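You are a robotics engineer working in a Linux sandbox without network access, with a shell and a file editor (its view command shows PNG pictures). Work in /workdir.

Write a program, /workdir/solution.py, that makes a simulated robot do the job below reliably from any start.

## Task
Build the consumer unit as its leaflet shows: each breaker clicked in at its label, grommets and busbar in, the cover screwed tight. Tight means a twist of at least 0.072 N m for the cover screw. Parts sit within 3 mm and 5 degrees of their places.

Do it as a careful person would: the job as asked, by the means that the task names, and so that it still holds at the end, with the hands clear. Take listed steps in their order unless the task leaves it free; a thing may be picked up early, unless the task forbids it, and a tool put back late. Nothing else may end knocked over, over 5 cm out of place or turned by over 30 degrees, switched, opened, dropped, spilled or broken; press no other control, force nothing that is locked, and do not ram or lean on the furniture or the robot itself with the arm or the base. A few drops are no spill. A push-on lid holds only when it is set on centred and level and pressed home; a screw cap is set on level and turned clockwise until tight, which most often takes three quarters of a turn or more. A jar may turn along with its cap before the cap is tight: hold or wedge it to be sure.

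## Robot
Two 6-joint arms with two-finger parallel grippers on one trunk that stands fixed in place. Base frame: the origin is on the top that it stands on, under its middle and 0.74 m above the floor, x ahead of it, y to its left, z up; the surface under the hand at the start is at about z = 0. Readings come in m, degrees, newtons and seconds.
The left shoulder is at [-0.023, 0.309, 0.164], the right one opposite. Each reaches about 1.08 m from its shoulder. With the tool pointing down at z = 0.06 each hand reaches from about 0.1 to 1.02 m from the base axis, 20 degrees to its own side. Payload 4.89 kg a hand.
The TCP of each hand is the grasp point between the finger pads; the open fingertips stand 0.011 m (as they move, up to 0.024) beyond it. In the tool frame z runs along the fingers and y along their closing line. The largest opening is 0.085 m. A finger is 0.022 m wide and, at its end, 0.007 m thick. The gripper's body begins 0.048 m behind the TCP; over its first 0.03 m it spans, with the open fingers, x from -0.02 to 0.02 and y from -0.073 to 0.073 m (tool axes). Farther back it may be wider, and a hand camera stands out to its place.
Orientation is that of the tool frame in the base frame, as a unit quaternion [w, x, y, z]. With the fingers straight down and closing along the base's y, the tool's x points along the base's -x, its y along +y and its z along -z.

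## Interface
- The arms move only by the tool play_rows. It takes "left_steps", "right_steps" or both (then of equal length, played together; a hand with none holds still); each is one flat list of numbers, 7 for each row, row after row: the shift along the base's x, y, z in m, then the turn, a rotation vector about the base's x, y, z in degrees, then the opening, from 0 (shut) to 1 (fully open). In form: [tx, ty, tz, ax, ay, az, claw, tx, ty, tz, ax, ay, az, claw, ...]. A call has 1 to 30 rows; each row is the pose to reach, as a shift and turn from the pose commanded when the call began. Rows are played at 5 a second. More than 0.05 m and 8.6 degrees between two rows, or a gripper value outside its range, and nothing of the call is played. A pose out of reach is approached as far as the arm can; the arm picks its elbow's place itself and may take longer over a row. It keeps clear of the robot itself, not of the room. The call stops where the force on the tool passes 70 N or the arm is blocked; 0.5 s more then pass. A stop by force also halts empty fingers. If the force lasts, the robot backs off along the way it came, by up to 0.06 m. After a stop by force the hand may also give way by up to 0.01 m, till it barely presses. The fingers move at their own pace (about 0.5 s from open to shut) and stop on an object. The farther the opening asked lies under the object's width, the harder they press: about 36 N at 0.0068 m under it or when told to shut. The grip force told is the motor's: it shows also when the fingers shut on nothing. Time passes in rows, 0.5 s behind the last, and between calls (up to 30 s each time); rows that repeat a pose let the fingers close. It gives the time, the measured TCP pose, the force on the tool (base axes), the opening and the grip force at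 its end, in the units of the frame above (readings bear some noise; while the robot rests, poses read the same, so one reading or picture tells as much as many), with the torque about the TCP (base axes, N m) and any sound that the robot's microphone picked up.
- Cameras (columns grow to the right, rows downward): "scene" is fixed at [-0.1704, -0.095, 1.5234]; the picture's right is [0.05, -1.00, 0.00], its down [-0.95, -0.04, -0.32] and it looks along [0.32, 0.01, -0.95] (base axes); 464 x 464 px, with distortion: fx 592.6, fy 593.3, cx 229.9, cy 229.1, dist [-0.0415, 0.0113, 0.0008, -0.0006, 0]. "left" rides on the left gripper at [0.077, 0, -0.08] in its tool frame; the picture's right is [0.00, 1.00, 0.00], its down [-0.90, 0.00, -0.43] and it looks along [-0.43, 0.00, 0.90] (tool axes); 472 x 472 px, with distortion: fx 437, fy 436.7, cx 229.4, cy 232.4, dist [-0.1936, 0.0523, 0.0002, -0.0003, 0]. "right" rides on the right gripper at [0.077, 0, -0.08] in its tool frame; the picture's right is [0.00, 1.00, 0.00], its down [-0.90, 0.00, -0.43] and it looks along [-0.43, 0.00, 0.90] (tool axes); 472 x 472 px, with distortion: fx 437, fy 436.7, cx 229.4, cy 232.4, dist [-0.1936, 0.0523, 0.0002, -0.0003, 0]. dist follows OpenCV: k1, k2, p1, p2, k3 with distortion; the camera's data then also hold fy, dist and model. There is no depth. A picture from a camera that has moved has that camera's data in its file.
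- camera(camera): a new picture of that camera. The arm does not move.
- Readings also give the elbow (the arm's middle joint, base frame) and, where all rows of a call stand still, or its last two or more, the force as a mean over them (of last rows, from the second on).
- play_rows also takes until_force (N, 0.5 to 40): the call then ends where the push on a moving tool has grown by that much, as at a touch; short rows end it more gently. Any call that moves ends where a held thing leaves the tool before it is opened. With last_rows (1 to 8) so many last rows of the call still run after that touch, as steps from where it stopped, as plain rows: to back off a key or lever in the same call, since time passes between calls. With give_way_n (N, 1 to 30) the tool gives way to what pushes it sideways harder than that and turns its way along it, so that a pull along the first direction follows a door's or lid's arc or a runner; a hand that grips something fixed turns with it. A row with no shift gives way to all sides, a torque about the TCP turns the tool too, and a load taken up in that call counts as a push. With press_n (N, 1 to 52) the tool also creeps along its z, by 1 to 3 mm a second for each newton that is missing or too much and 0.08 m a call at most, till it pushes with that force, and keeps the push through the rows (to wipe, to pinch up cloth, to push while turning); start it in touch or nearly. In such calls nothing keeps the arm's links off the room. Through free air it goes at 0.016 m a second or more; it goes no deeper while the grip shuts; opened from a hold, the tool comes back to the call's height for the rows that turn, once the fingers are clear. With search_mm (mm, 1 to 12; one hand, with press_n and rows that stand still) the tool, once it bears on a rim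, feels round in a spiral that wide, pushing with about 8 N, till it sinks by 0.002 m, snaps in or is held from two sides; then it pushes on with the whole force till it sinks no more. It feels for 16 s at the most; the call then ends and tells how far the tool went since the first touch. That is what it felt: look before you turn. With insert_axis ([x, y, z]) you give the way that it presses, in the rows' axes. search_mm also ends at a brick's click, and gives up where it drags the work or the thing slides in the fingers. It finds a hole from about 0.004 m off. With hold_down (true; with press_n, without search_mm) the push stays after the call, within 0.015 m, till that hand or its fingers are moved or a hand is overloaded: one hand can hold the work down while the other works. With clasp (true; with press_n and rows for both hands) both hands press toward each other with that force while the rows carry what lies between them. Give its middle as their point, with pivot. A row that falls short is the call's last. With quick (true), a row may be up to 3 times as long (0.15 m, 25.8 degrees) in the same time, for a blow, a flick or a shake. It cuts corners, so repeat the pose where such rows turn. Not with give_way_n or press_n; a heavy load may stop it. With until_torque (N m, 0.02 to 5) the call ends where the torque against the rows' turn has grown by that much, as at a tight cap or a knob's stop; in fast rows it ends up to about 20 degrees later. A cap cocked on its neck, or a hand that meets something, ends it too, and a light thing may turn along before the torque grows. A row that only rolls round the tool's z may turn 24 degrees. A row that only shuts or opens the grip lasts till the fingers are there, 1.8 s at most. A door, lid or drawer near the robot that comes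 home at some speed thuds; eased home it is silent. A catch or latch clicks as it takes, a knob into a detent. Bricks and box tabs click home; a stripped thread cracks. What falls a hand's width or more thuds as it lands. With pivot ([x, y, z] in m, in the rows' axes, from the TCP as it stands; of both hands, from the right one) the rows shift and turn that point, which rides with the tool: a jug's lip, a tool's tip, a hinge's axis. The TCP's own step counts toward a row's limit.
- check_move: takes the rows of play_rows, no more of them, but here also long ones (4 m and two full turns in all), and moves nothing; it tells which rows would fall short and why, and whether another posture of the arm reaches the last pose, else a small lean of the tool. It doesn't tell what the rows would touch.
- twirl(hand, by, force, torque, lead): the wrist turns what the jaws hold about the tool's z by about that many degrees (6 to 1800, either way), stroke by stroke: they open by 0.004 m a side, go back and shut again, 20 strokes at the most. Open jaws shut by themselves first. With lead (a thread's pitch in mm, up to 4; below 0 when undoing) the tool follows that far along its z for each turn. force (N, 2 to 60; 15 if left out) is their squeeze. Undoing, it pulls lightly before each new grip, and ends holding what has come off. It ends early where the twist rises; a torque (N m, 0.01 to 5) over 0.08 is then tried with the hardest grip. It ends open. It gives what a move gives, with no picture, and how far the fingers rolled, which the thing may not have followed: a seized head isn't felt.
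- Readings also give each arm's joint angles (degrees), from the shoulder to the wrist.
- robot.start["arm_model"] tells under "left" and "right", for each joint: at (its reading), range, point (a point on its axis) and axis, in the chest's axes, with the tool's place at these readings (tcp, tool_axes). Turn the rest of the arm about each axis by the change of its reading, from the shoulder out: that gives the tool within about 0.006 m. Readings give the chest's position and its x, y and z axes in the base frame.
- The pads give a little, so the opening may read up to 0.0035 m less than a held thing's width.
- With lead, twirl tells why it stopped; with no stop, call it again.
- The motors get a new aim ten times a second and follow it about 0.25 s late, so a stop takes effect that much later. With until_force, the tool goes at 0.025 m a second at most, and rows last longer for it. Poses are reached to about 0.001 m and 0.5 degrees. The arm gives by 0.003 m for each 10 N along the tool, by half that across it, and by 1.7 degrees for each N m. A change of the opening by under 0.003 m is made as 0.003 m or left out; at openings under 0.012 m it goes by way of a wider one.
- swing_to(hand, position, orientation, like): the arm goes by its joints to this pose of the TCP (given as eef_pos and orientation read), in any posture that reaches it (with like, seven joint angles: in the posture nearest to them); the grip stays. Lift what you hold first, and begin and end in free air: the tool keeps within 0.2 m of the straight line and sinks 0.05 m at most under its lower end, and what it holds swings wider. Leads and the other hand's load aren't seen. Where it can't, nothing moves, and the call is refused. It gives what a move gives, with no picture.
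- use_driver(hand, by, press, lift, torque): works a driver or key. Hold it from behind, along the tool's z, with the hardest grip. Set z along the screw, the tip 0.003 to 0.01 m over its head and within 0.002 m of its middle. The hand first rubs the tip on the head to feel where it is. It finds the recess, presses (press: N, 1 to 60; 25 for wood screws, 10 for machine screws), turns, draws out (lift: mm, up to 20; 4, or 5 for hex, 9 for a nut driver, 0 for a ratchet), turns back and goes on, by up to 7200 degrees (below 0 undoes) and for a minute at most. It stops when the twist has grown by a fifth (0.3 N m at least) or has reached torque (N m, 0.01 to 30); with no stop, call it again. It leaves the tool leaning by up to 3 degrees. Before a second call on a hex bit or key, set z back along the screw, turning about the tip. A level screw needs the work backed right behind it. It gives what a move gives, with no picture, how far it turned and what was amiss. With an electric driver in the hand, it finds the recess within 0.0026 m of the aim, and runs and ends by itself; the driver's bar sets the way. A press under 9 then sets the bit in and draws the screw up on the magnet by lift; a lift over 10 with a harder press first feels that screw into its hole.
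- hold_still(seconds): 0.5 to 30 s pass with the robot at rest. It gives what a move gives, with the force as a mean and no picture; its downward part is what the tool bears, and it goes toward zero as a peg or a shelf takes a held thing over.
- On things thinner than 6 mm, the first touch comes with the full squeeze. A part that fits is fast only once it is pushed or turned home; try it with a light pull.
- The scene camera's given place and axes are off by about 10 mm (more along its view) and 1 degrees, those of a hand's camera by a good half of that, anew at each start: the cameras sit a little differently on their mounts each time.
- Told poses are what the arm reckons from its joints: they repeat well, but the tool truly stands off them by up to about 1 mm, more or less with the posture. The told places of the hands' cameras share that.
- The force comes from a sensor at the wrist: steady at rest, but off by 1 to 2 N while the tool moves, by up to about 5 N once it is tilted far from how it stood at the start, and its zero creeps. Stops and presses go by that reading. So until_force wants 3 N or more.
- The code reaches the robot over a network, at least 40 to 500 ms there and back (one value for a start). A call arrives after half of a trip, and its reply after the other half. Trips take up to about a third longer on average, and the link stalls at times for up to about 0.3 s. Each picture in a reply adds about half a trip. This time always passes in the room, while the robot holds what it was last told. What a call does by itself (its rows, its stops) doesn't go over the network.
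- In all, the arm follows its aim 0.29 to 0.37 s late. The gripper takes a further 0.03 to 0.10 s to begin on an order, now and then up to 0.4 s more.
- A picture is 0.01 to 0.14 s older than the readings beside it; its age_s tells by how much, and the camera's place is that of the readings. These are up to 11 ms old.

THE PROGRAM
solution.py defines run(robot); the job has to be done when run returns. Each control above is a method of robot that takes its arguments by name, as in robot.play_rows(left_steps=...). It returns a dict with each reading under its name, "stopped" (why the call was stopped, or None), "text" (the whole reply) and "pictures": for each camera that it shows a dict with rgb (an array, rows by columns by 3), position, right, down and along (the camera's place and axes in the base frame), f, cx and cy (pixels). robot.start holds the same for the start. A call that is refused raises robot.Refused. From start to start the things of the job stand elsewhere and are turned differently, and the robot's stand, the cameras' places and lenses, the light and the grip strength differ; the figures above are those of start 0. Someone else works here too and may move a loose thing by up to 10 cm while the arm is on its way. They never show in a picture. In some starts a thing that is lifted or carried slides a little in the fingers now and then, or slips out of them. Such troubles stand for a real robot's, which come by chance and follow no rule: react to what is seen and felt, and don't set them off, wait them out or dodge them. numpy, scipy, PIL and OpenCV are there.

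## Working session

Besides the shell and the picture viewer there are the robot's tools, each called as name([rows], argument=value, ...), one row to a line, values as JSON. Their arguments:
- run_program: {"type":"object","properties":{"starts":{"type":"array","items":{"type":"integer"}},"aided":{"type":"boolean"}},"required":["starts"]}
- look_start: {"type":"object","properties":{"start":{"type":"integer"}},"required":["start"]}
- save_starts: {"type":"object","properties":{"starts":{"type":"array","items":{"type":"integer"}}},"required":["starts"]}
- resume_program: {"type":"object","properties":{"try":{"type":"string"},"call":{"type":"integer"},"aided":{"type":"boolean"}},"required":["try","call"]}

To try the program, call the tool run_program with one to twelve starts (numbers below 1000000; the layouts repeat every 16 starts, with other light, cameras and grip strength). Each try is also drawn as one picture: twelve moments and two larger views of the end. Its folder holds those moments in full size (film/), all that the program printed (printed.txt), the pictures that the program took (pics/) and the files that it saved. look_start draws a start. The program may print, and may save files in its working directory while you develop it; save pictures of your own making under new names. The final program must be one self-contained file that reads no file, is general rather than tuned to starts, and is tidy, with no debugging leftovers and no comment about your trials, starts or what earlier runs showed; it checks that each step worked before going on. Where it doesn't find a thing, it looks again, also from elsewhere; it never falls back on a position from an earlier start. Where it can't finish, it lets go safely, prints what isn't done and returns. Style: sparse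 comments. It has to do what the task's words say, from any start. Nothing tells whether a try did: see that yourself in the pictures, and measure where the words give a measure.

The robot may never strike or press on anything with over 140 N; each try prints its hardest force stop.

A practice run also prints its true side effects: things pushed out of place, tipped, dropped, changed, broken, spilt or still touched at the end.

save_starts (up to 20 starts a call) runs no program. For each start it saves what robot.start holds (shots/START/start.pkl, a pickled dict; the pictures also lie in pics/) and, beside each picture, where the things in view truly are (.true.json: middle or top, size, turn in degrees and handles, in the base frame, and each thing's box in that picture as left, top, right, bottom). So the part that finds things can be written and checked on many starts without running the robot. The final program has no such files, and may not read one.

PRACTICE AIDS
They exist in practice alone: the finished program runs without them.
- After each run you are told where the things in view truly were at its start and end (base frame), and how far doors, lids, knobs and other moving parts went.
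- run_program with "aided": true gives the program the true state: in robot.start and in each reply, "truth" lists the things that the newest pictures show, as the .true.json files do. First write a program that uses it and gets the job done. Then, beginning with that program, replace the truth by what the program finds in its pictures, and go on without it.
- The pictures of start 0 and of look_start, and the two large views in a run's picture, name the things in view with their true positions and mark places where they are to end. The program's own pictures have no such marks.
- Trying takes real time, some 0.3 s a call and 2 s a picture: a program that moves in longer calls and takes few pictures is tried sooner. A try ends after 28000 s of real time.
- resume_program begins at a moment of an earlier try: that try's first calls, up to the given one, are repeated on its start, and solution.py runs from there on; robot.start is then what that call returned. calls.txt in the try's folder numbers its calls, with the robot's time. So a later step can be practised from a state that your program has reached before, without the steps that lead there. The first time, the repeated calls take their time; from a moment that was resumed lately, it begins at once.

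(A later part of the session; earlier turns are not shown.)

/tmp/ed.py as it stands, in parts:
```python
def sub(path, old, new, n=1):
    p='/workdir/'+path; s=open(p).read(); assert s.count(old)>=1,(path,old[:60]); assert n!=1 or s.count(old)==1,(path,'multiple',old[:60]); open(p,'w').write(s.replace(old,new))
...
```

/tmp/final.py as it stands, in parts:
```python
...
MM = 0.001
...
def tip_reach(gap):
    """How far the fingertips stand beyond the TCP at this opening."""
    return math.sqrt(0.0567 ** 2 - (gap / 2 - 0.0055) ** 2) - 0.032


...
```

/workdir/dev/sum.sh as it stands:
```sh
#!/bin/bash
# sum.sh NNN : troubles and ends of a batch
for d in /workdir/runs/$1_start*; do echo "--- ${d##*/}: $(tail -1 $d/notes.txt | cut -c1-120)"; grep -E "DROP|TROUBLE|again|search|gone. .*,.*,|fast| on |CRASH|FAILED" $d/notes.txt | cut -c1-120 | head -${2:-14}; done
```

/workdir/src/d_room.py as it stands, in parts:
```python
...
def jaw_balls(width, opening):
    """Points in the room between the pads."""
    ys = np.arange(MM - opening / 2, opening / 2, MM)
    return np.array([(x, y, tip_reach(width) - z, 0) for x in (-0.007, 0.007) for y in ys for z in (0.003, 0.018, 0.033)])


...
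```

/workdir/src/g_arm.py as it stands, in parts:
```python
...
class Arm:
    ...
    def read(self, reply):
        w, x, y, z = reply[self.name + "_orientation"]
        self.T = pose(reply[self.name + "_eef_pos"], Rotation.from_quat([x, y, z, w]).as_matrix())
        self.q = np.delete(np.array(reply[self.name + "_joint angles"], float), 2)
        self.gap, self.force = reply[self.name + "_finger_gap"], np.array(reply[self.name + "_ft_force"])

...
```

```bash
cd /workdir; cat > /tmp/p1.py <<'EOF'
exec(open('/tmp/ed.py').read())
sub('src/d_room.py','''    """Points in the room between the pads."""
    ys = np.arange(MM - opening / 2, opening / 2, MM)
    return np.array([(x, y, tip_reach(width) - z, 0) for x in (-0.007, 0.007) for y in ys for z in (0.003, 0.018, 0.033)])''',
'''    """Points in the room that the pads sweep as they shut, and in the middle of that between them."""
    ys = np.arange(MM - opening / 2, opening / 2, MM)
    return np.array([(s * (0.008 if abs(y) > width / 2 + MM else 0.003), y, tip_reach(width) - z, 0)
                     for s in (-1, 1) for y in ys for z in (0.003, 0.018, 0.033)])''')
EOF
python3 /tmp/p1.py; cat /tmp/ed.py; cat dev/mk.sh; cd dev; export OMP_NUM_THREADS=1 OPENBLAS_NUM_THREADS=1; head -20 t_det.py; (timeout 500 python3 t_plan.py 0 1 2 3 4 5 6 7 > /tmp/tp_0 2>&1 &  timeout 500 python3 t_plan.py 8 9 10 11 12 13 14 15 > /tmp/tp_8 2>&1; wait); cat /tmp/tp_0 /tmp/tp_8
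```

```text
def sub(path, old, new, n=1):
    p='/workdir/'+path; s=open(p).read(); assert s.count(old)>=1,(path,old[:60]); assert n!=1 or s.count(old)==1,(path,'multiple',old[:60]); open(p,'w').write(s.replace(old,new))
def subf(path, name, new):
    """replace a method (4 indent) or function by name"""
    import re
    p='/workdir/'+path; s=open(p).read()
    m=re.search(r'^( *)def '+name+r'\(.*?(?=^\n*\1(?:def |@|class )|^\n*(?:def |class |# ---|[A-Z_, ]+ = )|\Z)',s,re.S|re.M)
    m=re.search(r'^( *)def '+name+r'\(.*\n(?:(?:\1 .*)?\n)*',s,re.M); assert m,name
    old=m.group(0).rstrip('\n')+'\n'; open(p,'w').write(s[:m.start()]+new.strip('\n')+'\n'+s[m.start()+len(old):])
#!/bin/bash
# mk.sh [state path] [last step]
cd /workdir
cat src/*.py dev/rec.py > solution.py
if [ -f "$1" ]; then cat "$@" >> solution.py; else
echo "def run(robot): devrun(robot, '$1' or None, ${2:-99})" >> solution.py; fi
python3 -c "import ast;ast.parse(open('solution.py').read())"
from replay import *
import json
def truth(s):
    seen={}
    for f in glob.glob(f'/workdir/shots/{s}/pics/*.true.json'):
        for t in json.load(open(f))['things']: seen[(t['name'],tuple(t.get('centre',[])))]=t
    return [t for t in seen.values() if 'centre' in t and 'way bar' not in t['name'] and 'shaft' not in t['name']]
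def setup(s):
    b,vs=views_of(f'00[78]_start{s}')
    for a,(m,T) in zip(b.arms,pickle.load(open(f'/workdir/dev/cal_{s}.pkl','rb'))): a.mount[:]=m; a.box=T
    return b,vs
def resting(shape,R,lift=0.0):
    return pose((0,0,lift-(shape.corners@R[2]).min()),R)
if __name__=='__main__':
  for s in map(int,sys.argv[1:]):
    b,vs=setup(s); t=time.time(); y0=b.arms[0].box[1,3]
    S=Survey(vs,(-0.06,y0-0.58),(0.7,y0+0.58)); tr=truth(s)
    B1,B2=breaker_shape(1,None),breaker_shape(2,None); I=np.eye(3)
    for name,sh,rest,n in [('leaf',LEAFLET,pose((0,0,.005),rx(55)),3),('cover',COVER,shift(z=.006),3),('rack',RACK,pose(),3),('holder',HOLDER,pose(),3),('block',BLOCK,pose(),3),
        ('B1',B1,pose(),10),('B2',B2,pose(),4),('B2ly',B2,resting(B2,ry(90)),4),('grom',GROMMET,pose(),8),('bus',BUSBAR,pose(),4),('busly',BUSBAR,resting(BUSBAR,rx(90)),4)]:
0 grom:l grom:l grom:l main:r90:r45:r eart:r60:r oven:r25:r hob :r sock:r fan :r ligh:r blan:l busb:lx20(2.6) cove:l driver:r 12 11 31 s
1 grom:l25:l grom:l grom:r main:rz90:l60:r eart:l90:r45:l oven:r hob :r sock:r fan :r ligh:r blan:r busb:rx cove:l driver:r 12 11 37 s
2 grom:r grom:l grom:l main:r60:r eart:r45:r oven:l hob :r sock:r fan :r ligh:r blan:l busb:rx20(2.6) cove:l driver:r 12 11 17 s
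3 grom:l grom:l grom:l main:lz90:r60:l eart:lz90:l60:l oven:r hob :r sock:r fan :r ligh:r blan:r busb:lx20(2.6) cove:l driver:r 12 11 37 s
4 grom:l grom:l45:l grom:r main:r60:r eart:r90:l60:l oven:r hob :r sock:r fan :l ligh:r blan:l busb:rx cove:l driver:r 12 11 26 s
5 grom:l25:r grom:l grom:l main:r90:r60:r eart:l90:r45:r oven:r hob :r sock:r fan :r ligh:r blan:l busb:rx cove:l driver:r 12 11 34 s
6 grom:r grom:l grom:r45:l main:rz90:r60:r eart:r90:r25:r oven:r hob :r sock:r fan :l ligh:r blan:l busb:rx20(2.6) cove:l driver:r 12 11 36 s
7 grom:r grom:l grom:l main:[sock]r25:r60:r eart:l60:r oven:r hob :r sock:r25:r fan :l ligh:r blan:r busb:lx cove:l driver:r 12 11 127 s
8 grom:r grom:l grom:l main:l60:l eart:r60:r oven:l hob :r sock:r fan :r ligh:r blan:l busb:rx90:rx35(4.0) cove:l driver:r 12 11 17 s
9 grom:l grom:r grom:l main:r60:l eart:l60:r oven:l hob :r sock:r fan :r ligh:r blan:l busb:rx90:rx35(4.0) cove:l driver:r 12 11 23 s
10 grom:l grom:r grom:l25:l main:r90:r60:r eart:r oven:l hob :r sock:r fan :r ligh:r blan:r busb:rx cove:l driver:r 12 11 23 s
11 grom:l grom:r grom:r main:r90:r60:r eart:r45:r oven:r hob :r sock:r fan :l ligh:r blan:l busb:rx35(4.2) cove:l driver:r 12 11 27 s
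12 grom:l grom:l45:l grom:l main:r eart:l45:r oven:r25:r hob :r sock:r fan :r ligh:r blan:r busb:rx35(4.1) cove:l driver:r 12 11 22 s
13 grom:l grom:l grom:l main:rz90:r60:r eart:l60:r oven:l hob :r sock:r fan :r ligh:r blan:l busb:rx cove:l driver:r 12 11 32 s
14 grom:r25:r grom:r grom:r main:r eart:lz90:l45:r oven:r45:l hob :r sock:r fan :rx25:l ligh:r blan:r busb:lx cove:r driver:r 11 11 28 s
15 grom:r25:l grom:l grom:l main:r eart:l60:r oven:l hob :r sock:l fan :r ligh:r blan:l busb:rx cove:l driver:r 12 11 18 s
```

```bash
cd /workdir; dev/sum.sh 044 | cut -c1-220 | head -120
```

```text
--- 044_start100: 527 == DONE 1372 979 137 364
164 TROUBLE the left arm doesn't get through
305 search [-2.9, 0.3, 5.1] [-0.3, -0.2, 0.5]
312 search [0.16, -0.26, 0.96] [-0.2, -0.5, 1.1]
340 TROUBLE something is in the way of the cover
347 search 3 [] [0.41, 0.28, 0.01] [0.0, 0.0, 1.0]
374 TROUBLE the screw has moved
--- 044_start101: 484 == DONE 1330 950 124 382
316 search [1.38, -0.46, 1.15] [0.3, 0.4, 1.0]
356 search [0.74, 2.82, -0.04] [0.7, -0.4, -0.3]
--- 044_start112: 502 == DONE 1288 923 143 361
114 TROUBLE there is no free way for the right arm
114 TROUBLE there is no free way for the right arm
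264 TROUBLE the socket breaker slipped
271 search 3 [] [0.37, -0.32, 0.04] [-0.0, 0.0, 1.0]
430 TROUBLE the screw slipped
444 search 3 [] [0.37, 0.18, 0.0] [-0.98, 0.0, 0.18]
--- 044_start91: 842 == FAILED blanking piece the blanking piece can't be gripped as needed
76 TROUBLE the grommet slipped
82 search 3 ['grommet'] [0.43, -0.07, 0.04] [0.06, -0.04, 1.0]
88 search 6 [] [0.4, -0.02, 0.03] [0.0, -0.01, 1.0]
96 TROUBLE the grommet slipped
102 search 3 [] [0.24, -0.21, 0.01] [0.0, 0.01, 1.0]
128 TROUBLE the grommet slipped
134 search 3 ['grommet'] [0.21, 0.1, 0.01] [0.16, 0.25, 0.96]
141 search 6 ['grommet'] [0.31, 0.02, 0.01] [0.07, 1.0, -0.0]
147 search 9 [] [0.31, 0.16, 0.02] [-0.01, -0.01, 1.0]
176 TROUBLE the right arm doesn't get through
215 TROUBLE the main switch slipped
216 again the main switch slipped
223 search 3 [] [0.48, -0.44, 0.02] [1.0, 0.0, -0.0]
294 TROUBLE the oven breaker slipped
--- 044_start94: 792 == FAILED blanking piece the blanking piece can't be gripped as needed
68 search [-0.34, -1.17, -0.35] [0.5, 1.5, 0.7]
121 search [0.67, -0.69, 0.36] [-0.5, 0.1, 0.8]
250 TROUBLE the socket breaker slipped
256 gone? lighting breaker [0.25, 0.19, 0.0]
256 search 3 ['lighting breaker'] [0.4, -0.44, 0.01] [-1.0, 0.0, 0.0]
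262 search 6 [] [0.4, -0.44, 0.01] [-1.0, 0.0, 0.0]
286 TROUBLE the socket breaker slipped
292 search 3 [] [0.43, -0.61, 0.01] [-1.0, 0.01, -0.01]
393 search 3 [] [0.28, -0.45, 0.04] [-0.0, 0.0, 1.0]
414 search 3 [] [0.28, -0.45, 0.04] [0.0, 0.0, 1.0]
435 search 3 [] [0.28, -0.45, 0.04] [0.0, 0.0, 1.0]
456 search 3 [] [0.28, -0.45, 0.04] [-0.0, 0.0, 1.0]
477 search 3 [] [0.28, -0.45, 0.04] [-0.0, 0.0, 1.0]
498 search 3 [] [0.28, -0.45, 0.04] [-0.0, 0.0, 1.0]
--- 044_start95: 665 == FAILED blanking piece the blanking piece can't be gripped as needed
119 search [-0.58, -1.21, -1.47] [0.0, 0.3, 0.7]
292 search 3 [] [0.26, -0.26, 0.04] [0.0, 0.0, 1.0]
311 search 3 [] [0.26, -0.24, 0.04] [0.0, -0.0, 1.0]
330 search 3 [] [0.26, -0.24, 0.04] [-0.0, 0.0, 1.0]
350 search 3 [] [0.26, -0.24, 0.04] [-0.0, 0.0, 1.0]
370 search 3 [] [0.26, -0.24, 0.04] [-0.0, 0.0, 1.0]
390 search 3 [] [0.26, -0.24, 0.04] [0.0, -0.0, 1.0]
409 search 3 [] [0.26, -0.24, 0.04] [-0.0, 0.0, 1.0]
429 search 3 [] [0.26, -0.24, 0.04] [0.0, -0.0, 1.0]
448 search 3 [] [0.26, -0.24, 0.04] [-0.0, 0.0, 1.0]
468 search 3 [] [0.26, -0.24, 0.04] [-0.0, 0.0, 1.0]
488 search 3 [] [0.26, -0.24, 0.04] [-0.0, 0.0, 1.0]
508 search 3 [] [0.26, -0.24, 0.04] [-0.0, 0.0, 1.0]
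528 search 3 [] [0.26, -0.24, 0.04] [-0.0, 0.0, 1.0]
--- 044_start97: 683 == FAILED blanking piece the blanking piece can't be gripped as needed
94 search [-0.01, -0.53, 0.36] [0.0, -0.5, 1.1]
321 search 3 [] [0.28, -0.29, 0.04] [0.0, 0.0, 1.0]
340 search 3 [] [0.32, -0.27, 0.04] [0.0, -0.0, 1.0]
359 search 3 [] [0.34, -0.25, 0.04] [0.0, -0.0, 1.0]
378 search 3 [] [0.34, -0.25, 0.04] [0.0, -0.0, 1.0]
397 search 3 [] [0.34, -0.25, 0.03] [-0.0, -0.0, 1.0]
416 search 3 [] [0.34, -0.25, 0.03] [-0.0, -0.0, 1.0]
435 search 3 [] [0.34, -0.25, 0.04] [-0.0, -0.0, 1.0]
454 search 3 [] [0.34, -0.25, 0.04] [-0.0, -0.0, 1.0]
473 search 3 [] [0.34, -0.25, 0.04] [-0.0, -0.0, 1.0]
492 search 3 [] [0.34, -0.25, 0.04] [0.0, -0.0, 1.0]
511 search 3 [] [0.34, -0.25, 0.04] [0.0, 0.0, 1.0]
530 search 3 [] [0.34, -0.25, 0.04] [-0.0, -0.0, 1.0]
549 search 3 [] [0.34, -0.25, 0.04] [0.0, -0.0, 1.0]
--- 044_start98: 462 == DONE 1284 893 119 366
96 search [-0.13, -0.01, 0.36] [5.0, -5.6, 1.8]
126 TROUBLE the main switch slipped
133 search 3 [] [0.36, 0.06, 0.06] [-0.0, 0.0, 1.0]
285 search [1.39, 0.69, 1.14] [-0.2, -2.5, 1.7]
337 TROUBLE the screw has moved
353 search 3 [] [0.22, 0.41, 0.0] [-0.98, 0.0, 0.18]
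367 TROUBLE the screw slipped
383 search 3 [] [0.3, 0.37, 0.0] [-0.98, 0.0, 0.18]
```

```bash
cd /workdir; cat src/j_work.py
```

```text
# ---------------------------------------------------------------- taking and placing

FIRM, SLIPPED = spread((0.6, 1.5, 0.3), (0.4, 1.5, 0.6)), spread((4, 1.5, 4), (0.5, 8, 0.6))
FIXED = spread((2, 2, 0.8), (0.25, 0.25, 0.4))
TRIES = 20
SCREW_LENGTH, STANDING, PAD_GIVE, TIGHT_NM = 0.014, 0.005, 0.0014, 0.1


class Fitting:
    """How a part goes in: the points that it passes and the height at which it is caught, from its place; the push."""

    def __init__(self, way, caught, force, clicks=False):
        self.way, self.caught, self.force, self.clicks = np.array(way) * MM, caught * MM, force, clicks


class Work:
    def __init__(self, bench):
        self.bench = bench

    def locate(self, part, arm, close):
        """Fits the part to a new picture; tells whether it was about where it was thought to be."""
        views, others = [arm.look()], self.bench.besides(part)
        if part.shape is SCREW:
            T, score = lying_screw(part.middle, views, others, 5, heading(part.T[:3, 2]))
            note("   free", lying_screw(part.middle, views, others, 5)[1])
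            seen, T = score > max(0.58, lying_screw(part.middle, views, others, 5)[1] - 0.14), T if close else part.T
            hidden = views[0].sees(carry(part.T, SCREW.points), others).mean() < 0.5
        else:
            T, score, count = fit_part(part, part.T, views, others, 4, sigma=NEARBY, reaches=WIDE, slack=0)
            seen, hidden = score > (0.35 if is_at(T, part.T) else 0.41 if close else 0.48), count < 20
        note("locate", part.name, score, (T - part.T)[:3, 3] / MM, apart(T, part.T)[1], "hidden" if hidden else "")
        if hidden:
            return True
        if not seen:
            raise Astray(f"the {part.name} has moved")
        (far, angle), part.T = apart(T, part.T), T
        return far < 0.01 and angle < 15

    def take(self, part, move):
        arm, grip, screw = move.arm, move.grip, part.shape is SCREW
        arm.opening = grip.opening
        arm.travel(arm.chain.ik(approach(part.T @ grip.T)))
        arm.way_out = arm.T
        for close, back in enumerate((0.016, 0.002) if screw else (0, 0)):
            if not self.locate(part, arm, close):
                return False
            tool = part.T @ grip.T
            if back == 0 and (np.array(apart(arm.T, tool)) < [0.002, 2]).all():
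                break
            if apart(arm.T, tool)[0] > 0.07:
                arm.straight(tool @ shift(z=-0.06))
            if arm.touch(tool @ shift(z=-back), 6, 0.002 if screw and close else 0.005):
                raise Astray(f"something is in the way of the {part.name}")
        if screw:
            arm.settle(shift(z=0.003) @ tool)
            with contextlib.suppress(Stalled):
                arm.touch(shift(z=-0.004) @ tool, 3, 0.001)
        note("down", (arm.T - tool)[:3, 3] / MM, apart(arm.T, tool)[1])
        off = inv(shift(z=screw * ((tool - arm.T)[2, 3] - PAD_GIVE)) @ arm.T) @ tool
        held = pose(off[:3, 3] * [1, 0, 1], from_rotvec(rotvec(off[:3, :3]) * Y)) @ inv(grip.T)  # the jaws centre it
        arm.grip(0)
        note("gap", arm.gap, grip.width)
        if arm.gap < EMPTY or (move.final and abs(arm.gap - grip.width) > 0.003):
            arm.grip(grip.opening)
            raise Astray(f"the fingers missed the {part.name}")
        arm.load, arm.hold, arm.way_out = Thing(part.name, part.shape, held), arm.gap, hoist(part.shape, part.T, arm.T)
        self.bench.things = self.bench.besides(part)
        return True

    def check_hold(self, arm, view):
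        """Corrects the load's place in the hand."""
        def fitted(T, sigma):
            return fit(arm.load.shape, T, [view], sigma, arm.T[:3, :3], WIDE[1:], pivot=arm.T[:3, 3], slack=0)[:2]

        T, score = fitted(arm.held, FIRM)
        slips = [(0, 0, 0)] + [(x, z, a) for x in (-5, 0, 5) for z in (0, 5) for a in (-10, 0, 10) if score < 0.55]
        slid = [fitted(arm.T @ pose((x * MM, 0, z * MM), ry(a)) @ arm.load.T, SLIPPED) for x, z, a in slips]
        note("   firm", score, "slid", max(s for _, s in slid))
        T, score = max([(T, score)] + slid, key=lambda f: f[1] - (f[0] is not T) * (0.035 + 8 * apart(f[0], arm.held)[0]))
        held = inv(arm.T) @ T
        note("in hand", score, (held - arm.load.T)[:3, 3] / MM, np.degrees(rotvec(held[:3, :3] @ arm.load.T[:3, :3].T)))
        if score < 0.4:
            raise Trouble(f"can't see how the {arm.load.name} is held")
        arm.load.T = held

    def box_from(self, arm, view):
        """The box's pose as this arm has it in its present posture; once the cover is on, that shows it."""
        shown = next((t for t in self.bench.named("cover") if t.done), self.bench.box)
        place = inv(self.bench.box.T) @ shown.T
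        others = self.bench.besides(shown) + ([Thing("load", arm.load.shape, arm.held)] if arm.load else [])
        T, score, count = fit(shown.shape, arm.box @ place, [view], FIXED, reaches=WIDE, others=others, slack=0)
        note("box", score, count, (inv(arm.box @ place) @ T)[:3, 3] / MM)
        return T @ inv(place) if score > 0.5 and count > 30 else arm.box

    def let_go(self, part, move):
        arm = move.arm
        part.T, arm.load = arm.held, None
        self.bench.things.append(part)
        arm.grip(move.grip.opening)
        arm.way_out = approach(arm.T)
        arm.straight(arm.way_out)

    def carry_to(self, part, move, T):
        arm = move.arm
        arm.travel(arm.chain.ik(hoist(part.shape, T, T @ move.grip.T)))
        arm.way_out = arm.T

    def set_down(self, part, move):
        arm, sure = move.arm, False
        self.carry_to(part, move, move.target)
        if part.shape is not SCREW:
            with contextlib.suppress(Trouble):
                self.check_hold(arm, arm.look())
                sure = move.grip in part.kind.grips
        tool = move.target @ inv(arm.load.T)
        if self.held_badly(part, move, move.target):
            tool, sure = move.target @ move.grip.T, False
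        if not arm.touch(shift(z=0.012) @ tool):
            arm.touch(shift(z=-0.04) @ tool, 3, 0.001)
        elif sure or part.shape is SCREW:
            self.bench.unseen.append(Thing("unseen", tube(30, arm.held[2, 3] / MM), pose(move.target[:3, 3] * [1, 1, 0])))
            raise Trouble("the place on the table isn't free")
        note("set", (arm.T - tool)[:3, 3] / MM)
        self.let_go(part, move)
        part.T = move.target
        if not sure:
            self.bench.search(part)

    def held_badly(self, part, move, T):
        """Whether the part has slid so far in the fingers that they can't leave it at T."""
        arm, grip = move.arm, move.grip
        far, angle = apart(arm.load.T, inv(grip.T))
        as_held = Grip(inv(arm.load.T), grip.width, grip.opening, 0, True)
        return (far > 0.004 or angle > 5) and Planner(self.bench, part).cost(arm, as_held, T, SQUEEZE) == np.inf

    def aim(self, part, move):
        """Looks at the load and the box; gives the box's pose as this arm has it."""
        view = move.arm.look()
        self.check_hold(move.arm, view)
        if self.held_badly(part, move, self.bench.box.T @ move.target):
            raise Trouble(f"the {part.name} has slid in the fingers")
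        return self.box_from(move.arm, view)

    def push_home(self, arm, tool, fitting, more=0):
        """Presses the load in; tells whether the hand got to its pose tool and the load holds there."""
        arm.press(fitting.force + more)
        note("press", (arm.T - tool)[:3, 3] / MM, arm.force, arm.heard)
        if (arm.T - tool)[2, 3] > (0.006 if arm.load.shape is GROMMET else 0.0025):
            return False
        return not fitting.clicks or "snap" in arm.heard or arm.touch(shift(z=0.003) @ arm.T, 3, 0.0005)

    def seat(self, part, move, fitting):
        arm = move.arm
        arm.heard = ""
        if is_at(arm.held, arm.box @ move.target) and self.push_home(arm, arm.box @ move.target @ inv(arm.load.T), fitting):
            self.let_go(part, move)
            part.T, part.done = self.bench.box.T @ move.target, True
            return
        self.carry_to(part, move, arm.box @ shift(fitting.way[0, 0]) @ move.target)
        for attempt in range(4):
            box, arm.heard = self.aim(part, move), ""
            tool = box @ move.target @ inv(arm.load.T)

            def at(point):
                return pose(box[:3, :3] @ point) @ tool

            def height():
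                return (arm.T - tool)[2, 3]

            if not any(arm.touch(at(point)) for point in fitting.way):
                arm.touch(at(-0.004 * Z), 5, 0.002)
            note("touch", (arm.T - tool)[:3, 3] / MM, arm.force)
            if fitting.caught < height() < fitting.way[-1, 2]:
                arm.press(9, search_mm=2 + attempt)
                note("search", (arm.T - tool)[:3, 3] / MM, arm.force)
                if 0.003 < height() < fitting.caught:
                    arm.touch(shift(z=-0.004 - height()) @ arm.T, 8, 0.002)
                    note("on", (arm.T - tool)[:3, 3] / MM, arm.force)
            if height() < fitting.caught and self.push_home(arm, tool, fitting, 2 * attempt):
                self.let_go(part, move)
                return self.confirm(part, move)
            arm.straight(arm.way_out)
        raise Trouble(f"the {part.name} won't go in")

    def confirm(self, part, move):
        """Sees that the part has stayed in its place."""
        arm, bench = move.arm, self.bench
        part.T = bench.box.T @ move.target
        for attempt in range(3):
            view = arm.look_at(part.middle, 0.2 + 0.05 * attempt, angles((20, 35))) if attempt else arm.look()
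            if view is None:
                continue
            goal, others = self.box_from(arm, view) @ move.target, bench.besides(part)
            T, score, count = fit(part.shape, goal, [view], spread((2, 2, 2), (2, 2, 2)), others=others, slack=0)
            far, angle = apart(T, goal)
            note("seated", score, count, (inv(goal) @ T)[:3, 3] / MM, angle)
            if score > 0.52 and count > 20 and part.shape is GROMMET and (T - goal)[2, 3] > 0.0016:
                raise Proud("the grommet won't go all the way in")
            if score > 0.52 and count > 20 and far < 0.003 and angle < 4:
                part.done = True
                return
        raise Astray(f"the {part.name} isn't in its place")

    def stand_in_hole(self, screw, move):
        """Feels for the hole with the screw's tip, each time where it is likeliest."""
        arm, offsets = move.arm, lattice(4, 0.2)

        def probe(offset):
            arm.settle(pose(offset + 0.004 * Z) @ on_lid)
            arm.touch(pose(offset - 0.011 * Z) @ on_lid, 3, 0.001)
            note("probe", offset[:2] / MM, (arm.T - on_lid)[:3, 3] / MM)
            return (arm.T - on_lid)[:3, 3]

        def back_off():
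            arm.straight(shift(z=(on_lid - arm.T)[2, 3] + 0.008) @ arm.T, 0.004)

        self.carry_to(screw, move, arm.box @ move.target)
        for _ in range(2):
            for _ in range(2):
                on_lid = shift(z=SCREW_LENGTH - STANDING) @ self.box_from(arm, arm.look()) @ move.target @ inv(arm.load.T)
                arm.touch(shift(z=0.01) @ on_lid @ shift(y=0.005))
            if not arm.touch(shift(z=-0.007) @ on_lid @ shift(y=0.005), 3, 0.001):
                raise Trouble("the screw's tip doesn't meet the cover")
            note("level", (arm.T - on_lid)[2, 3] / MM, "toward", arm.T[:2, 2])
            on_lid[2, 3] = arm.T[2, 3]
            belief = np.exp(-0.5 * (offsets ** 2).sum(1) / 0.0011 ** 2)
            for _ in range(10):
                back_off()
                reached = probe(offsets[ndimage.gaussian_filter(belief.reshape(41, 41), 2.5).argmax()])
                if reached[2] < -0.0045:
                    self.let_go(screw, move)
                    screw.T, screw.done = self.bench.box.T @ move.target, True
                    return
                miss = np.linalg.norm((offsets - reached)[:, :2], axis=1)
                in_thread, in_lid = (1 / (1 + np.exp((miss - radius) / 0.00015)) for radius in (0.0006, 0.0014))
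                belief *= 0.04 + (in_lid - in_thread if reached[2] < -0.0012 else 1 - in_lid)
            back_off()
        raise Trouble("the screw doesn't find its hole")

    def plan(self, part, places, failed):
        """The next move: of this part, or else of a neighbour that is in its way."""
        bench = self.bench
        for margins in (USUAL, SQUEEZE):
            if move := Planner(bench, part).next_move(places, margins, failed):
                return part, move
        loose = [t for t in bench.besides(part) if isinstance(t, Part) and t.kind.grips and not t.done and t.name != "driver"]
        for neighbour in sorted(loose, key=lambda t: np.linalg.norm(t.middle - part.middle))[:4]:
            planner = Planner(bench, neighbour)
            if Planner(bench, part, [neighbour]).next_move(places, USUAL):
                bench.unseen.append(Thing("unseen", tube(110, 1), pose(part.middle * [1, 1, 0])))
                move = planner.to_table(planner.rests()[0], planner.starts(USUAL))
                bench.unseen.pop()
                if move:
                    return neighbour, move
        planner = Planner(bench, part)
        if move := part.shape is not SCREW and planner.rescue(failed) or planner.next_move(places, BOLD, failed):
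            return part, move
        raise Trouble(f"no hand can get at the {part.name}")

    def recover(self, part, move, trouble):
        """Gets the hand clear and empty, and finds out where the part is."""
        arm = move.arm
        for _ in range(4):
            try:
                if arm.load and arm.gap < EMPTY:
                    part.T, arm.load = arm.held, None
                elif arm.load and arm.gap < arm.hold - 0.005:
                    arm.hold, arm.load.T = arm.gap, shift(z=0.03) @ arm.load.T
                if not arm.withdraw() and arm.load:
                    trouble = Astray(f"the {part.name} is stuck")
                    self.let_go(part, move)
                if arm.load:
                    self.put_away(part, move)
                    return
                break
            except Trouble as again:
                note("again", again)
                trouble = again
        if arm.load:
            raise trouble
        if isinstance(trouble, Astray):
            self.bench.search(part)

    def put_away(self, part, move):
        if part.name == "driver":
            return self.return_driver(part, move)
        planner = Planner(self.bench, part)
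        for rest in planner.rests():
            if down := planner.to_table(rest, [(0, move.arm, move.grip)]):
                return self.set_down(part, down)
        raise Trouble(f"there is no place for the {part.name}")

    def persist(self, part, places, finish):
        """Brings the part to one of the places, by way of the table if need be, and has finish do the rest."""
        failed, proud, last = [], 0, f"the {part.name} can't be gripped as needed"
        for arm in self.bench.arms:
            arm.stalls.clear()
        for _ in range(TRIES):
            thing, move = self.plan(part, places, failed)
            note("plan", thing.name, move.arm.name, move.final, move.cost, downward(move.grip, thing.T))
            failed.append((move.arm, move.grip))
            try:
                if not self.take(thing, move):
                    failed.pop()
                    continue
                failed.clear()
                if move.final:
                    return finish(part, move)
                self.set_down(thing, move)
            except Trouble as trouble:
                note("TROUBLE", trouble)
                last, middle = str(trouble), thing.middle
                self.bench.shunned += [] if move.final else [carry(move.target, thing.shape.centre)]
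                self.recover(thing, move, trouble)
                if np.linalg.norm(thing.middle - middle) > 0.005:
                    failed.clear()
                proud += isinstance(trouble, Proud)
                if proud == 2:
                    part.T, part.felt, proud = part.T @ part.kind.twin, True, 0
        raise Trouble(last)

    def install(self, part, places, fitting=None):
        """Puts the part in whichever of the places is free and handiest."""
        taken = [inv(self.bench.box.T) @ t.T for t in self.bench.named(part.name) if t.done]
        free = [place for place in places if all(apart(place, T)[0] > MM for T in taken)]
        self.persist(part, free, functools.partial(self.seat, fitting=fitting) if fitting else self.stand_in_hole)

    def drive(self, driver, move, screw):
        arm, head = move.arm, inv(self.bench.box.T) @ screw.T
        place = pose(head[:3, 3] + 0.01 * Z)
        ends = Planner(self.bench, driver).endings([place], [(arm, move.grip)])
        if not ends:
            raise Trouble("the driver can't be brought to the screw")
        end = min(ends, key=lambda m: m.cost + apart(arm.held, arm.box @ m.target)[1] / 200)
        self.carry_to(driver, end, arm.box @ end.target)
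        for dx, dy in ((0, 0), (0, 0), (2, 0), (-2, 0), (0, 2), (0, -2)):
            tool = shift(dx * MM, dy * MM) @ self.aim(driver, end) @ end.target @ inv(arm.load.T)
            arm.touch(tool)
            arm.heard = ""
            reply = arm.call("use_driver", hand=arm.name, by=5400, press=10, lift=4, torque=TIGHT_NM)
            sunk = (tool - arm.T)[2, 3]
            note("drive", reply["stopped"], arm.heard, (arm.T - tool)[:3, 3] / MM)
            arm.straight(shift(z=0.012) @ arm.T, 0.005)
            arm.straight(arm.way_out)
            if "twist" in str(reply["stopped"]) and sunk > 0.0115:
                return
        raise Trouble("a screw won't go tight")

    def return_driver(self, driver, move):
        arm = move.arm
        self.carry_to(driver, move, driver.T)
        for attempt in range(3):
            self.check_hold(arm, arm.look())
            tool = driver.T @ inv(arm.load.T)
            arm.touch(shift(z=-0.004) @ tool)
            note("home", (arm.T - tool)[:3, 3] / MM)
            if (arm.T - tool)[2, 3] > 0.05:
                arm.press(6, search_mm=3 + attempt)
                arm.touch(shift(z=(tool - arm.T)[2, 3] - 0.004) @ arm.T)
                note("home", (arm.T - tool)[:3, 3] / MM)
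            if (arm.T - tool)[2, 3] < 0.006:
                return self.let_go(driver, move)
            arm.straight(arm.way_out)
        raise Trouble("the driver won't go into its block")

    def tighten(self):
        loose = self.bench.named("screw")

        def finish(driver, move):
            while loose:
                self.drive(driver, move, loose[0])
                loose.pop(0)
            self.return_driver(driver, move)

        self.persist(self.bench.named("driver")[0], [shift(z=LID_Z + 0.015)], finish)

    def clear_hands(self):
        for arm in self.bench.arms:
            with contextlib.suppress(Trouble):
                if arm.load:
                    arm.touch(shift(z=-arm.held[2, 3] - 0.005) @ arm.T)
                    arm.load = None
                    arm.grip(min(arm.gap + 0.016, FULL_GAP))
                    arm.way_out = approach(arm.T)
                if not arm.parked:
                    arm.travel(PARKED)
```

```bash
cd /workdir; cat src/k_run.py; cat src/g_arm.py
```

```text
# ---------------------------------------------------------------- the job

def steps(bench):
    """The leaflet's steps in their order, as (what is to be done, how)."""
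    work = Work(bench)

    def grommet():
        part = next(t for t in bench.named("grommet") if not t.done)
        work.install(part, [shift(x, NOTCH_Y, NOTCH_Z) for x in NOTCHES], Fitting([(0, 0, 35)], 26, 24))

    def breaker(name):
        x = bench.labels[name]
        over = 69 if x > 0.07 else 11
        work.install(bench.named(name)[0], [shift(x, 0, RAIL_Z)], Fitting([(2, 0, over), (0, 0, over - 1)], 3.3, 22, True))

    def busbar():
        ways = [bench.labels[name] for paint, (name, width) in BREAKERS.items() if width == 1 and paint != "white"]
        x = np.mean(ways) + np.sign(bench.labels[BREAKERS["black"][0]] - np.mean(ways)) * 0.009
        work.install(bench.named("busbar")[0], [shift(x, SLOT_Y, SLOT_Z)], Fitting([(0, 0, 13)], 6, 24))

    def cover():
        work.install(bench.named("cover")[0], [shift(z=RIM_Z)], Fitting([(0, 0, 18)], 3, 8))

    def screw():
        part = Part("screw", 72)
        bench.search(part)
        work.install(part, [shift(x, 0, LID_Z + STANDING) for x in HOLES])

    return ([("finding the parts", bench.survey)] + [(f"grommet {k + 1}", grommet) for k in range(3)]
            + [(name, functools.partial(breaker, name)) for name, _ in BREAKERS.values()]
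            + [("busbar", busbar), ("cover", cover), ("screw 1", screw), ("screw 2", screw), ("tightening", work.tighten)])


def run(robot):
    bench = Bench(robot)
    to_do = steps(bench)
    try:
        while to_do:
            to_do[0][1]()
            to_do.pop(0)
        print("The consumer unit is built.")
    except (Trouble, robot.Refused) as trouble:
        print(f"Stopped: {trouble}. Not done: {', '.join(name for name, _ in to_do)}.")
    Work(bench).clear_hands()


# ---------------------------------------------------------------- moving and looking

class Trouble(Exception):
    """A step didn't work out."""


class Stalled(Trouble):
    """An arm didn't get where it was sent."""


class Astray(Trouble):
    """A part isn't where it was thought to be."""


class Proud(Astray):
    """A grommet stands as high in its notch as it would upside down."""


PARKED = np.array([100.0, -25, 70, 45, 90, 0])
CAMERA_LEAN, EMPTY = 25.5, 0.003


class Arm:
    def __init__(self, bench, name):
        start = bench.robot.start
        self.bench, self.name = bench, name
        self.chain = Chain(start["arm_model"][name], np.array(start["chest position"]))
        self.read(start)
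        self.opening = min(self.gap, FULL_GAP)
        self.mount, self.load, self.box, self.way_out = np.eye(4), None, None, None
        self.hold, self.heard, self.stalls = 0.0, "", []
        self.lens = inv(self.T) @ View(start["pictures"][name], self.mount).told

    def read(self, reply):
        w, x, y, z = reply[self.name + "_orientation"]
        self.T = pose(reply[self.name + "_eef_pos"], Rotation.from_quat([x, y, z, w]).as_matrix())
        self.q = np.delete(np.array(reply[self.name + "_joint angles"], float), 2)
        self.gap, self.force = reply[self.name + "_finger_gap"], np.array(reply[self.name + "_ft_force"])

    @property
    def other(self):
        return next(arm for arm in self.bench.arms if arm is not self)

    @property
    def parked(self):
        return effort(self.q, PARKED) < 0.03

    @property
    def held(self):
        return self.T @ self.load.T

    def call(self, tool, **arguments):
        reply = getattr(self.bench.robot, tool)(**arguments)
        for arm in self.bench.arms:
            arm.read(reply)
        self.heard += str(reply.get("heard", ""))
        if self.load and self.gap < max(self.hold - 0.005, EMPTY):
            raise Astray(f"the {self.load.name} slipped")
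        return reply

    def rows(self, poses):
        claw = min(1.0, self.opening / FULL_GAP)
        return {self.name + "_steps": [float(v) for T in poses for v in (
            *(T[:3, 3] - self.T[:3, 3]), *np.degrees(rotvec(T[:3, :3] @ self.T[:3, :3].T)), claw)]}

    def play(self, poses, **options):
        """Plays TCP poses as rows, till they end or one call is stopped; gives the last reply."""
        while True:
            n = next((k for k, T in enumerate(poses[:30]) if apart(self.T, T)[1] > 165), 30)
            part, poses = poses[:n], poses[n:]
            reply = self.call("play_rows", **self.rows(part), **options)
            if "blocked" in str(reply["stopped"]):
                self.stalls.append(self.q)
                raise Stalled(f"the {self.name} arm is blocked")
            if reply["stopped"] or not poses or apart(self.T, part[-1])[0] > 0.008:
                return reply

    def arrive(self, poses, within):
        """Checks that the last of the poses is reached; else notes the posture ahead as one to shun."""
        misses = np.array([apart(self.T, T) for T in poses]) / [within, 3]
        if misses[-1].max() > 1:
            ahead = self.chain.ik(poses[min(misses.sum(1).argmin() + 1, len(poses) - 1)], margin=0)
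            note("STALL", self.q, ahead if ahead is not None else "")
            self.stalls += [] if ahead is None else [ahead]
            raise Stalled(f"the {self.name} hand fell short")

    def follow(self, poses, **options):
        if stopped := self.play(poses + poses[-1:], **options)["stopped"]:
            raise Trouble(stopped)
        self.arrive(poses, 0.008)

    def straight(self, T, step=0.01):
        self.follow(line(self.T, T, step), until_force=20)

    def withdraw(self):
        """Gets out by the way that was planned, or else straight up; tells whether it did."""
        for T in (self.way_out, shift(z=0.08) @ self.T):
            if self.way_out is not None and not self.play(line(self.T, T, 0.01), until_force=30)["stopped"]:
                self.way_out = None
        return self.way_out is None

    def touch(self, T, force=5, step=0.005):
        """Goes straight toward T; tells whether something was met on the way."""
        poses = line(self.T, T, step)
        met = bool(self.play(poses + [T], until_force=force)["stopped"])
        if not met:
            self.arrive(poses, 0.004)
        return met

    def settle(self, T):
        """Comes down to T till it is met closely: the joints stick, but alike each time."""
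        for _ in range(4):
            self.follow(line(self.T, shift(z=0.006) @ T, 0.01) + [shift(z=z) @ T for z in (0.008, 0.004, 0)])
            if np.linalg.norm((self.T - T)[:2, 3]) < 0.00025:
                break

    def press(self, force, **options):
        """Pushes down with this force, and eases off again."""
        before = self.force[2]
        self.play([self.T] * 8, press_n=force, insert_axis=[0, 0, -1], **options)
        self.play([shift(z=0.00034 * max(0, self.force[2] - before)) @ self.T] * 2)

    def grip(self, opening):
        self.opening = opening
        return self.play([self.T] * 3)

    def space(self, gap=None, load=None, without=(), floor=0.0, other=None):
        things = [t for t in self.bench.obstacles() if t not in without]
        balls = None if load is None else moved(load.T, part_balls(load.shape))
        other = arm_things(self.other.chain, PARKED if other is None else other)
        return Space(self.chain, things, other, self.stalls, self.gap if gap is None else gap, balls, floor)

    def way_to(self, q):
        """The postures, a row apart, of a free way above all that may stand on the table."""
        gap = self.gap if self.load else max(self.gap, self.opening)
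        space = self.space(gap, self.load, floor=self.bench.floor, other=self.other.q)
        way = route(space, self.q, q, WAY_MARGINS) or route(space, self.q, q, WAY_MARGINS / 3)
        if way is None:
            raise Stalled(f"there is no free way for the {self.name} arm")
        postures, ticks = [], np.linspace(0, 1, 41)
        for a, b in zip(way, way[1:]):
            fine = [self.chain.fk(a + (b - a) * t) for t in ticks]
            steps = np.array([apart(A, B) for A, B in zip(fine, fine[1:])]) / [0.04, 7.5]
            along = np.r_[0, np.cumsum(steps.max(1) + 1e-9)]
            postures += [a + (b - a) * t for t in np.interp(np.linspace(0, along[-1], math.ceil(along[-1]) + 1), along, ticks)]
        return np.array(postures[1:])

    def travel(self, q):
        """Goes to a posture; where the arm won't go on, it backs off and goes round."""
        if q is None:
            raise Trouble(f"the place is out of the {self.name} arm's reach")
        if self.way_out is not None and apart(self.T, self.way_out)[0] > 0.008:
            self.straight(self.way_out)
        self.way_out = None
        if q is not PARKED and not self.other.parked:
            self.other.travel(PARKED)
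        for _ in range(5):
            way = self.way_to(q)
            with contextlib.suppress(Stalled):
                return self.follow([self.chain.fk(posture) for posture in way])
            left = effort(self.q, q)
            self.play(line(self.T, self.chain.fk(way[max(effort(way, self.q).argmin() - 2, 0)])))
            if left < 0.05:
                break
        raise Stalled(f"the {self.name} arm doesn't get through")

    def screens(self, q, other):
        return arm_things(self.chain, q)[:5] + arm_things(self.other.chain, other) + MAST

    def look(self):
        picture = self.bench.robot.camera(camera=self.name)["pictures"][self.name]
        fingers = Thing("fingers", finger_shape(self.gap), self.T)
        return View(picture, self.mount, [fingers] + self.screens(self.q, self.other.q))

    def outlook(self, target, distance, angles, others=()):
        """The handiest posture for a view of target, of these (heading, lean, cost); None if there is none."""
        options, space = [], self.space(floor=self.bench.floor)
        for yaw, lean, cost in angles:
            R = rz(yaw) @ ry(CAMERA_LEAN - lean) @ DOWN
            T = pose(target - distance * R @ self.lens[:3, 2] - R @ self.lens[:3, 3], R)
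            T[2, 3] = max(T[2, 3], self.bench.floor + 0.026)
            q = self.chain.ik(T, margin=8)
            if q is not None:
                options.append((cost + effort(q, self.q), q, carry(T, self.lens[:3, 3])))
        for _, q, eye in sorted(options, key=lambda o: o[0]):
            if (space.gaps(q) >= WAY_MARGINS).all() and in_sight(eye, target[None], [*self.screens(q, PARKED), *others])[0]:
                return q
        return None

    def look_at(self, target, distance, angles, others=()):
        for _ in range(3):
            q = self.outlook(np.asarray(target, float), distance, angles, others)
            if q is None:
                break
            self.opening = FULL_GAP
            with contextlib.suppress(Stalled):
                self.travel(q)
                return self.look()
        return None


def angles(leans, yaws=range(-180, 180, 15)):
    """Camera headings and leans; each later lean is less welcome."""
    return [(yaw, lean, 0.4 * k) for k, lean in enumerate(leans) for yaw in yaws]
```

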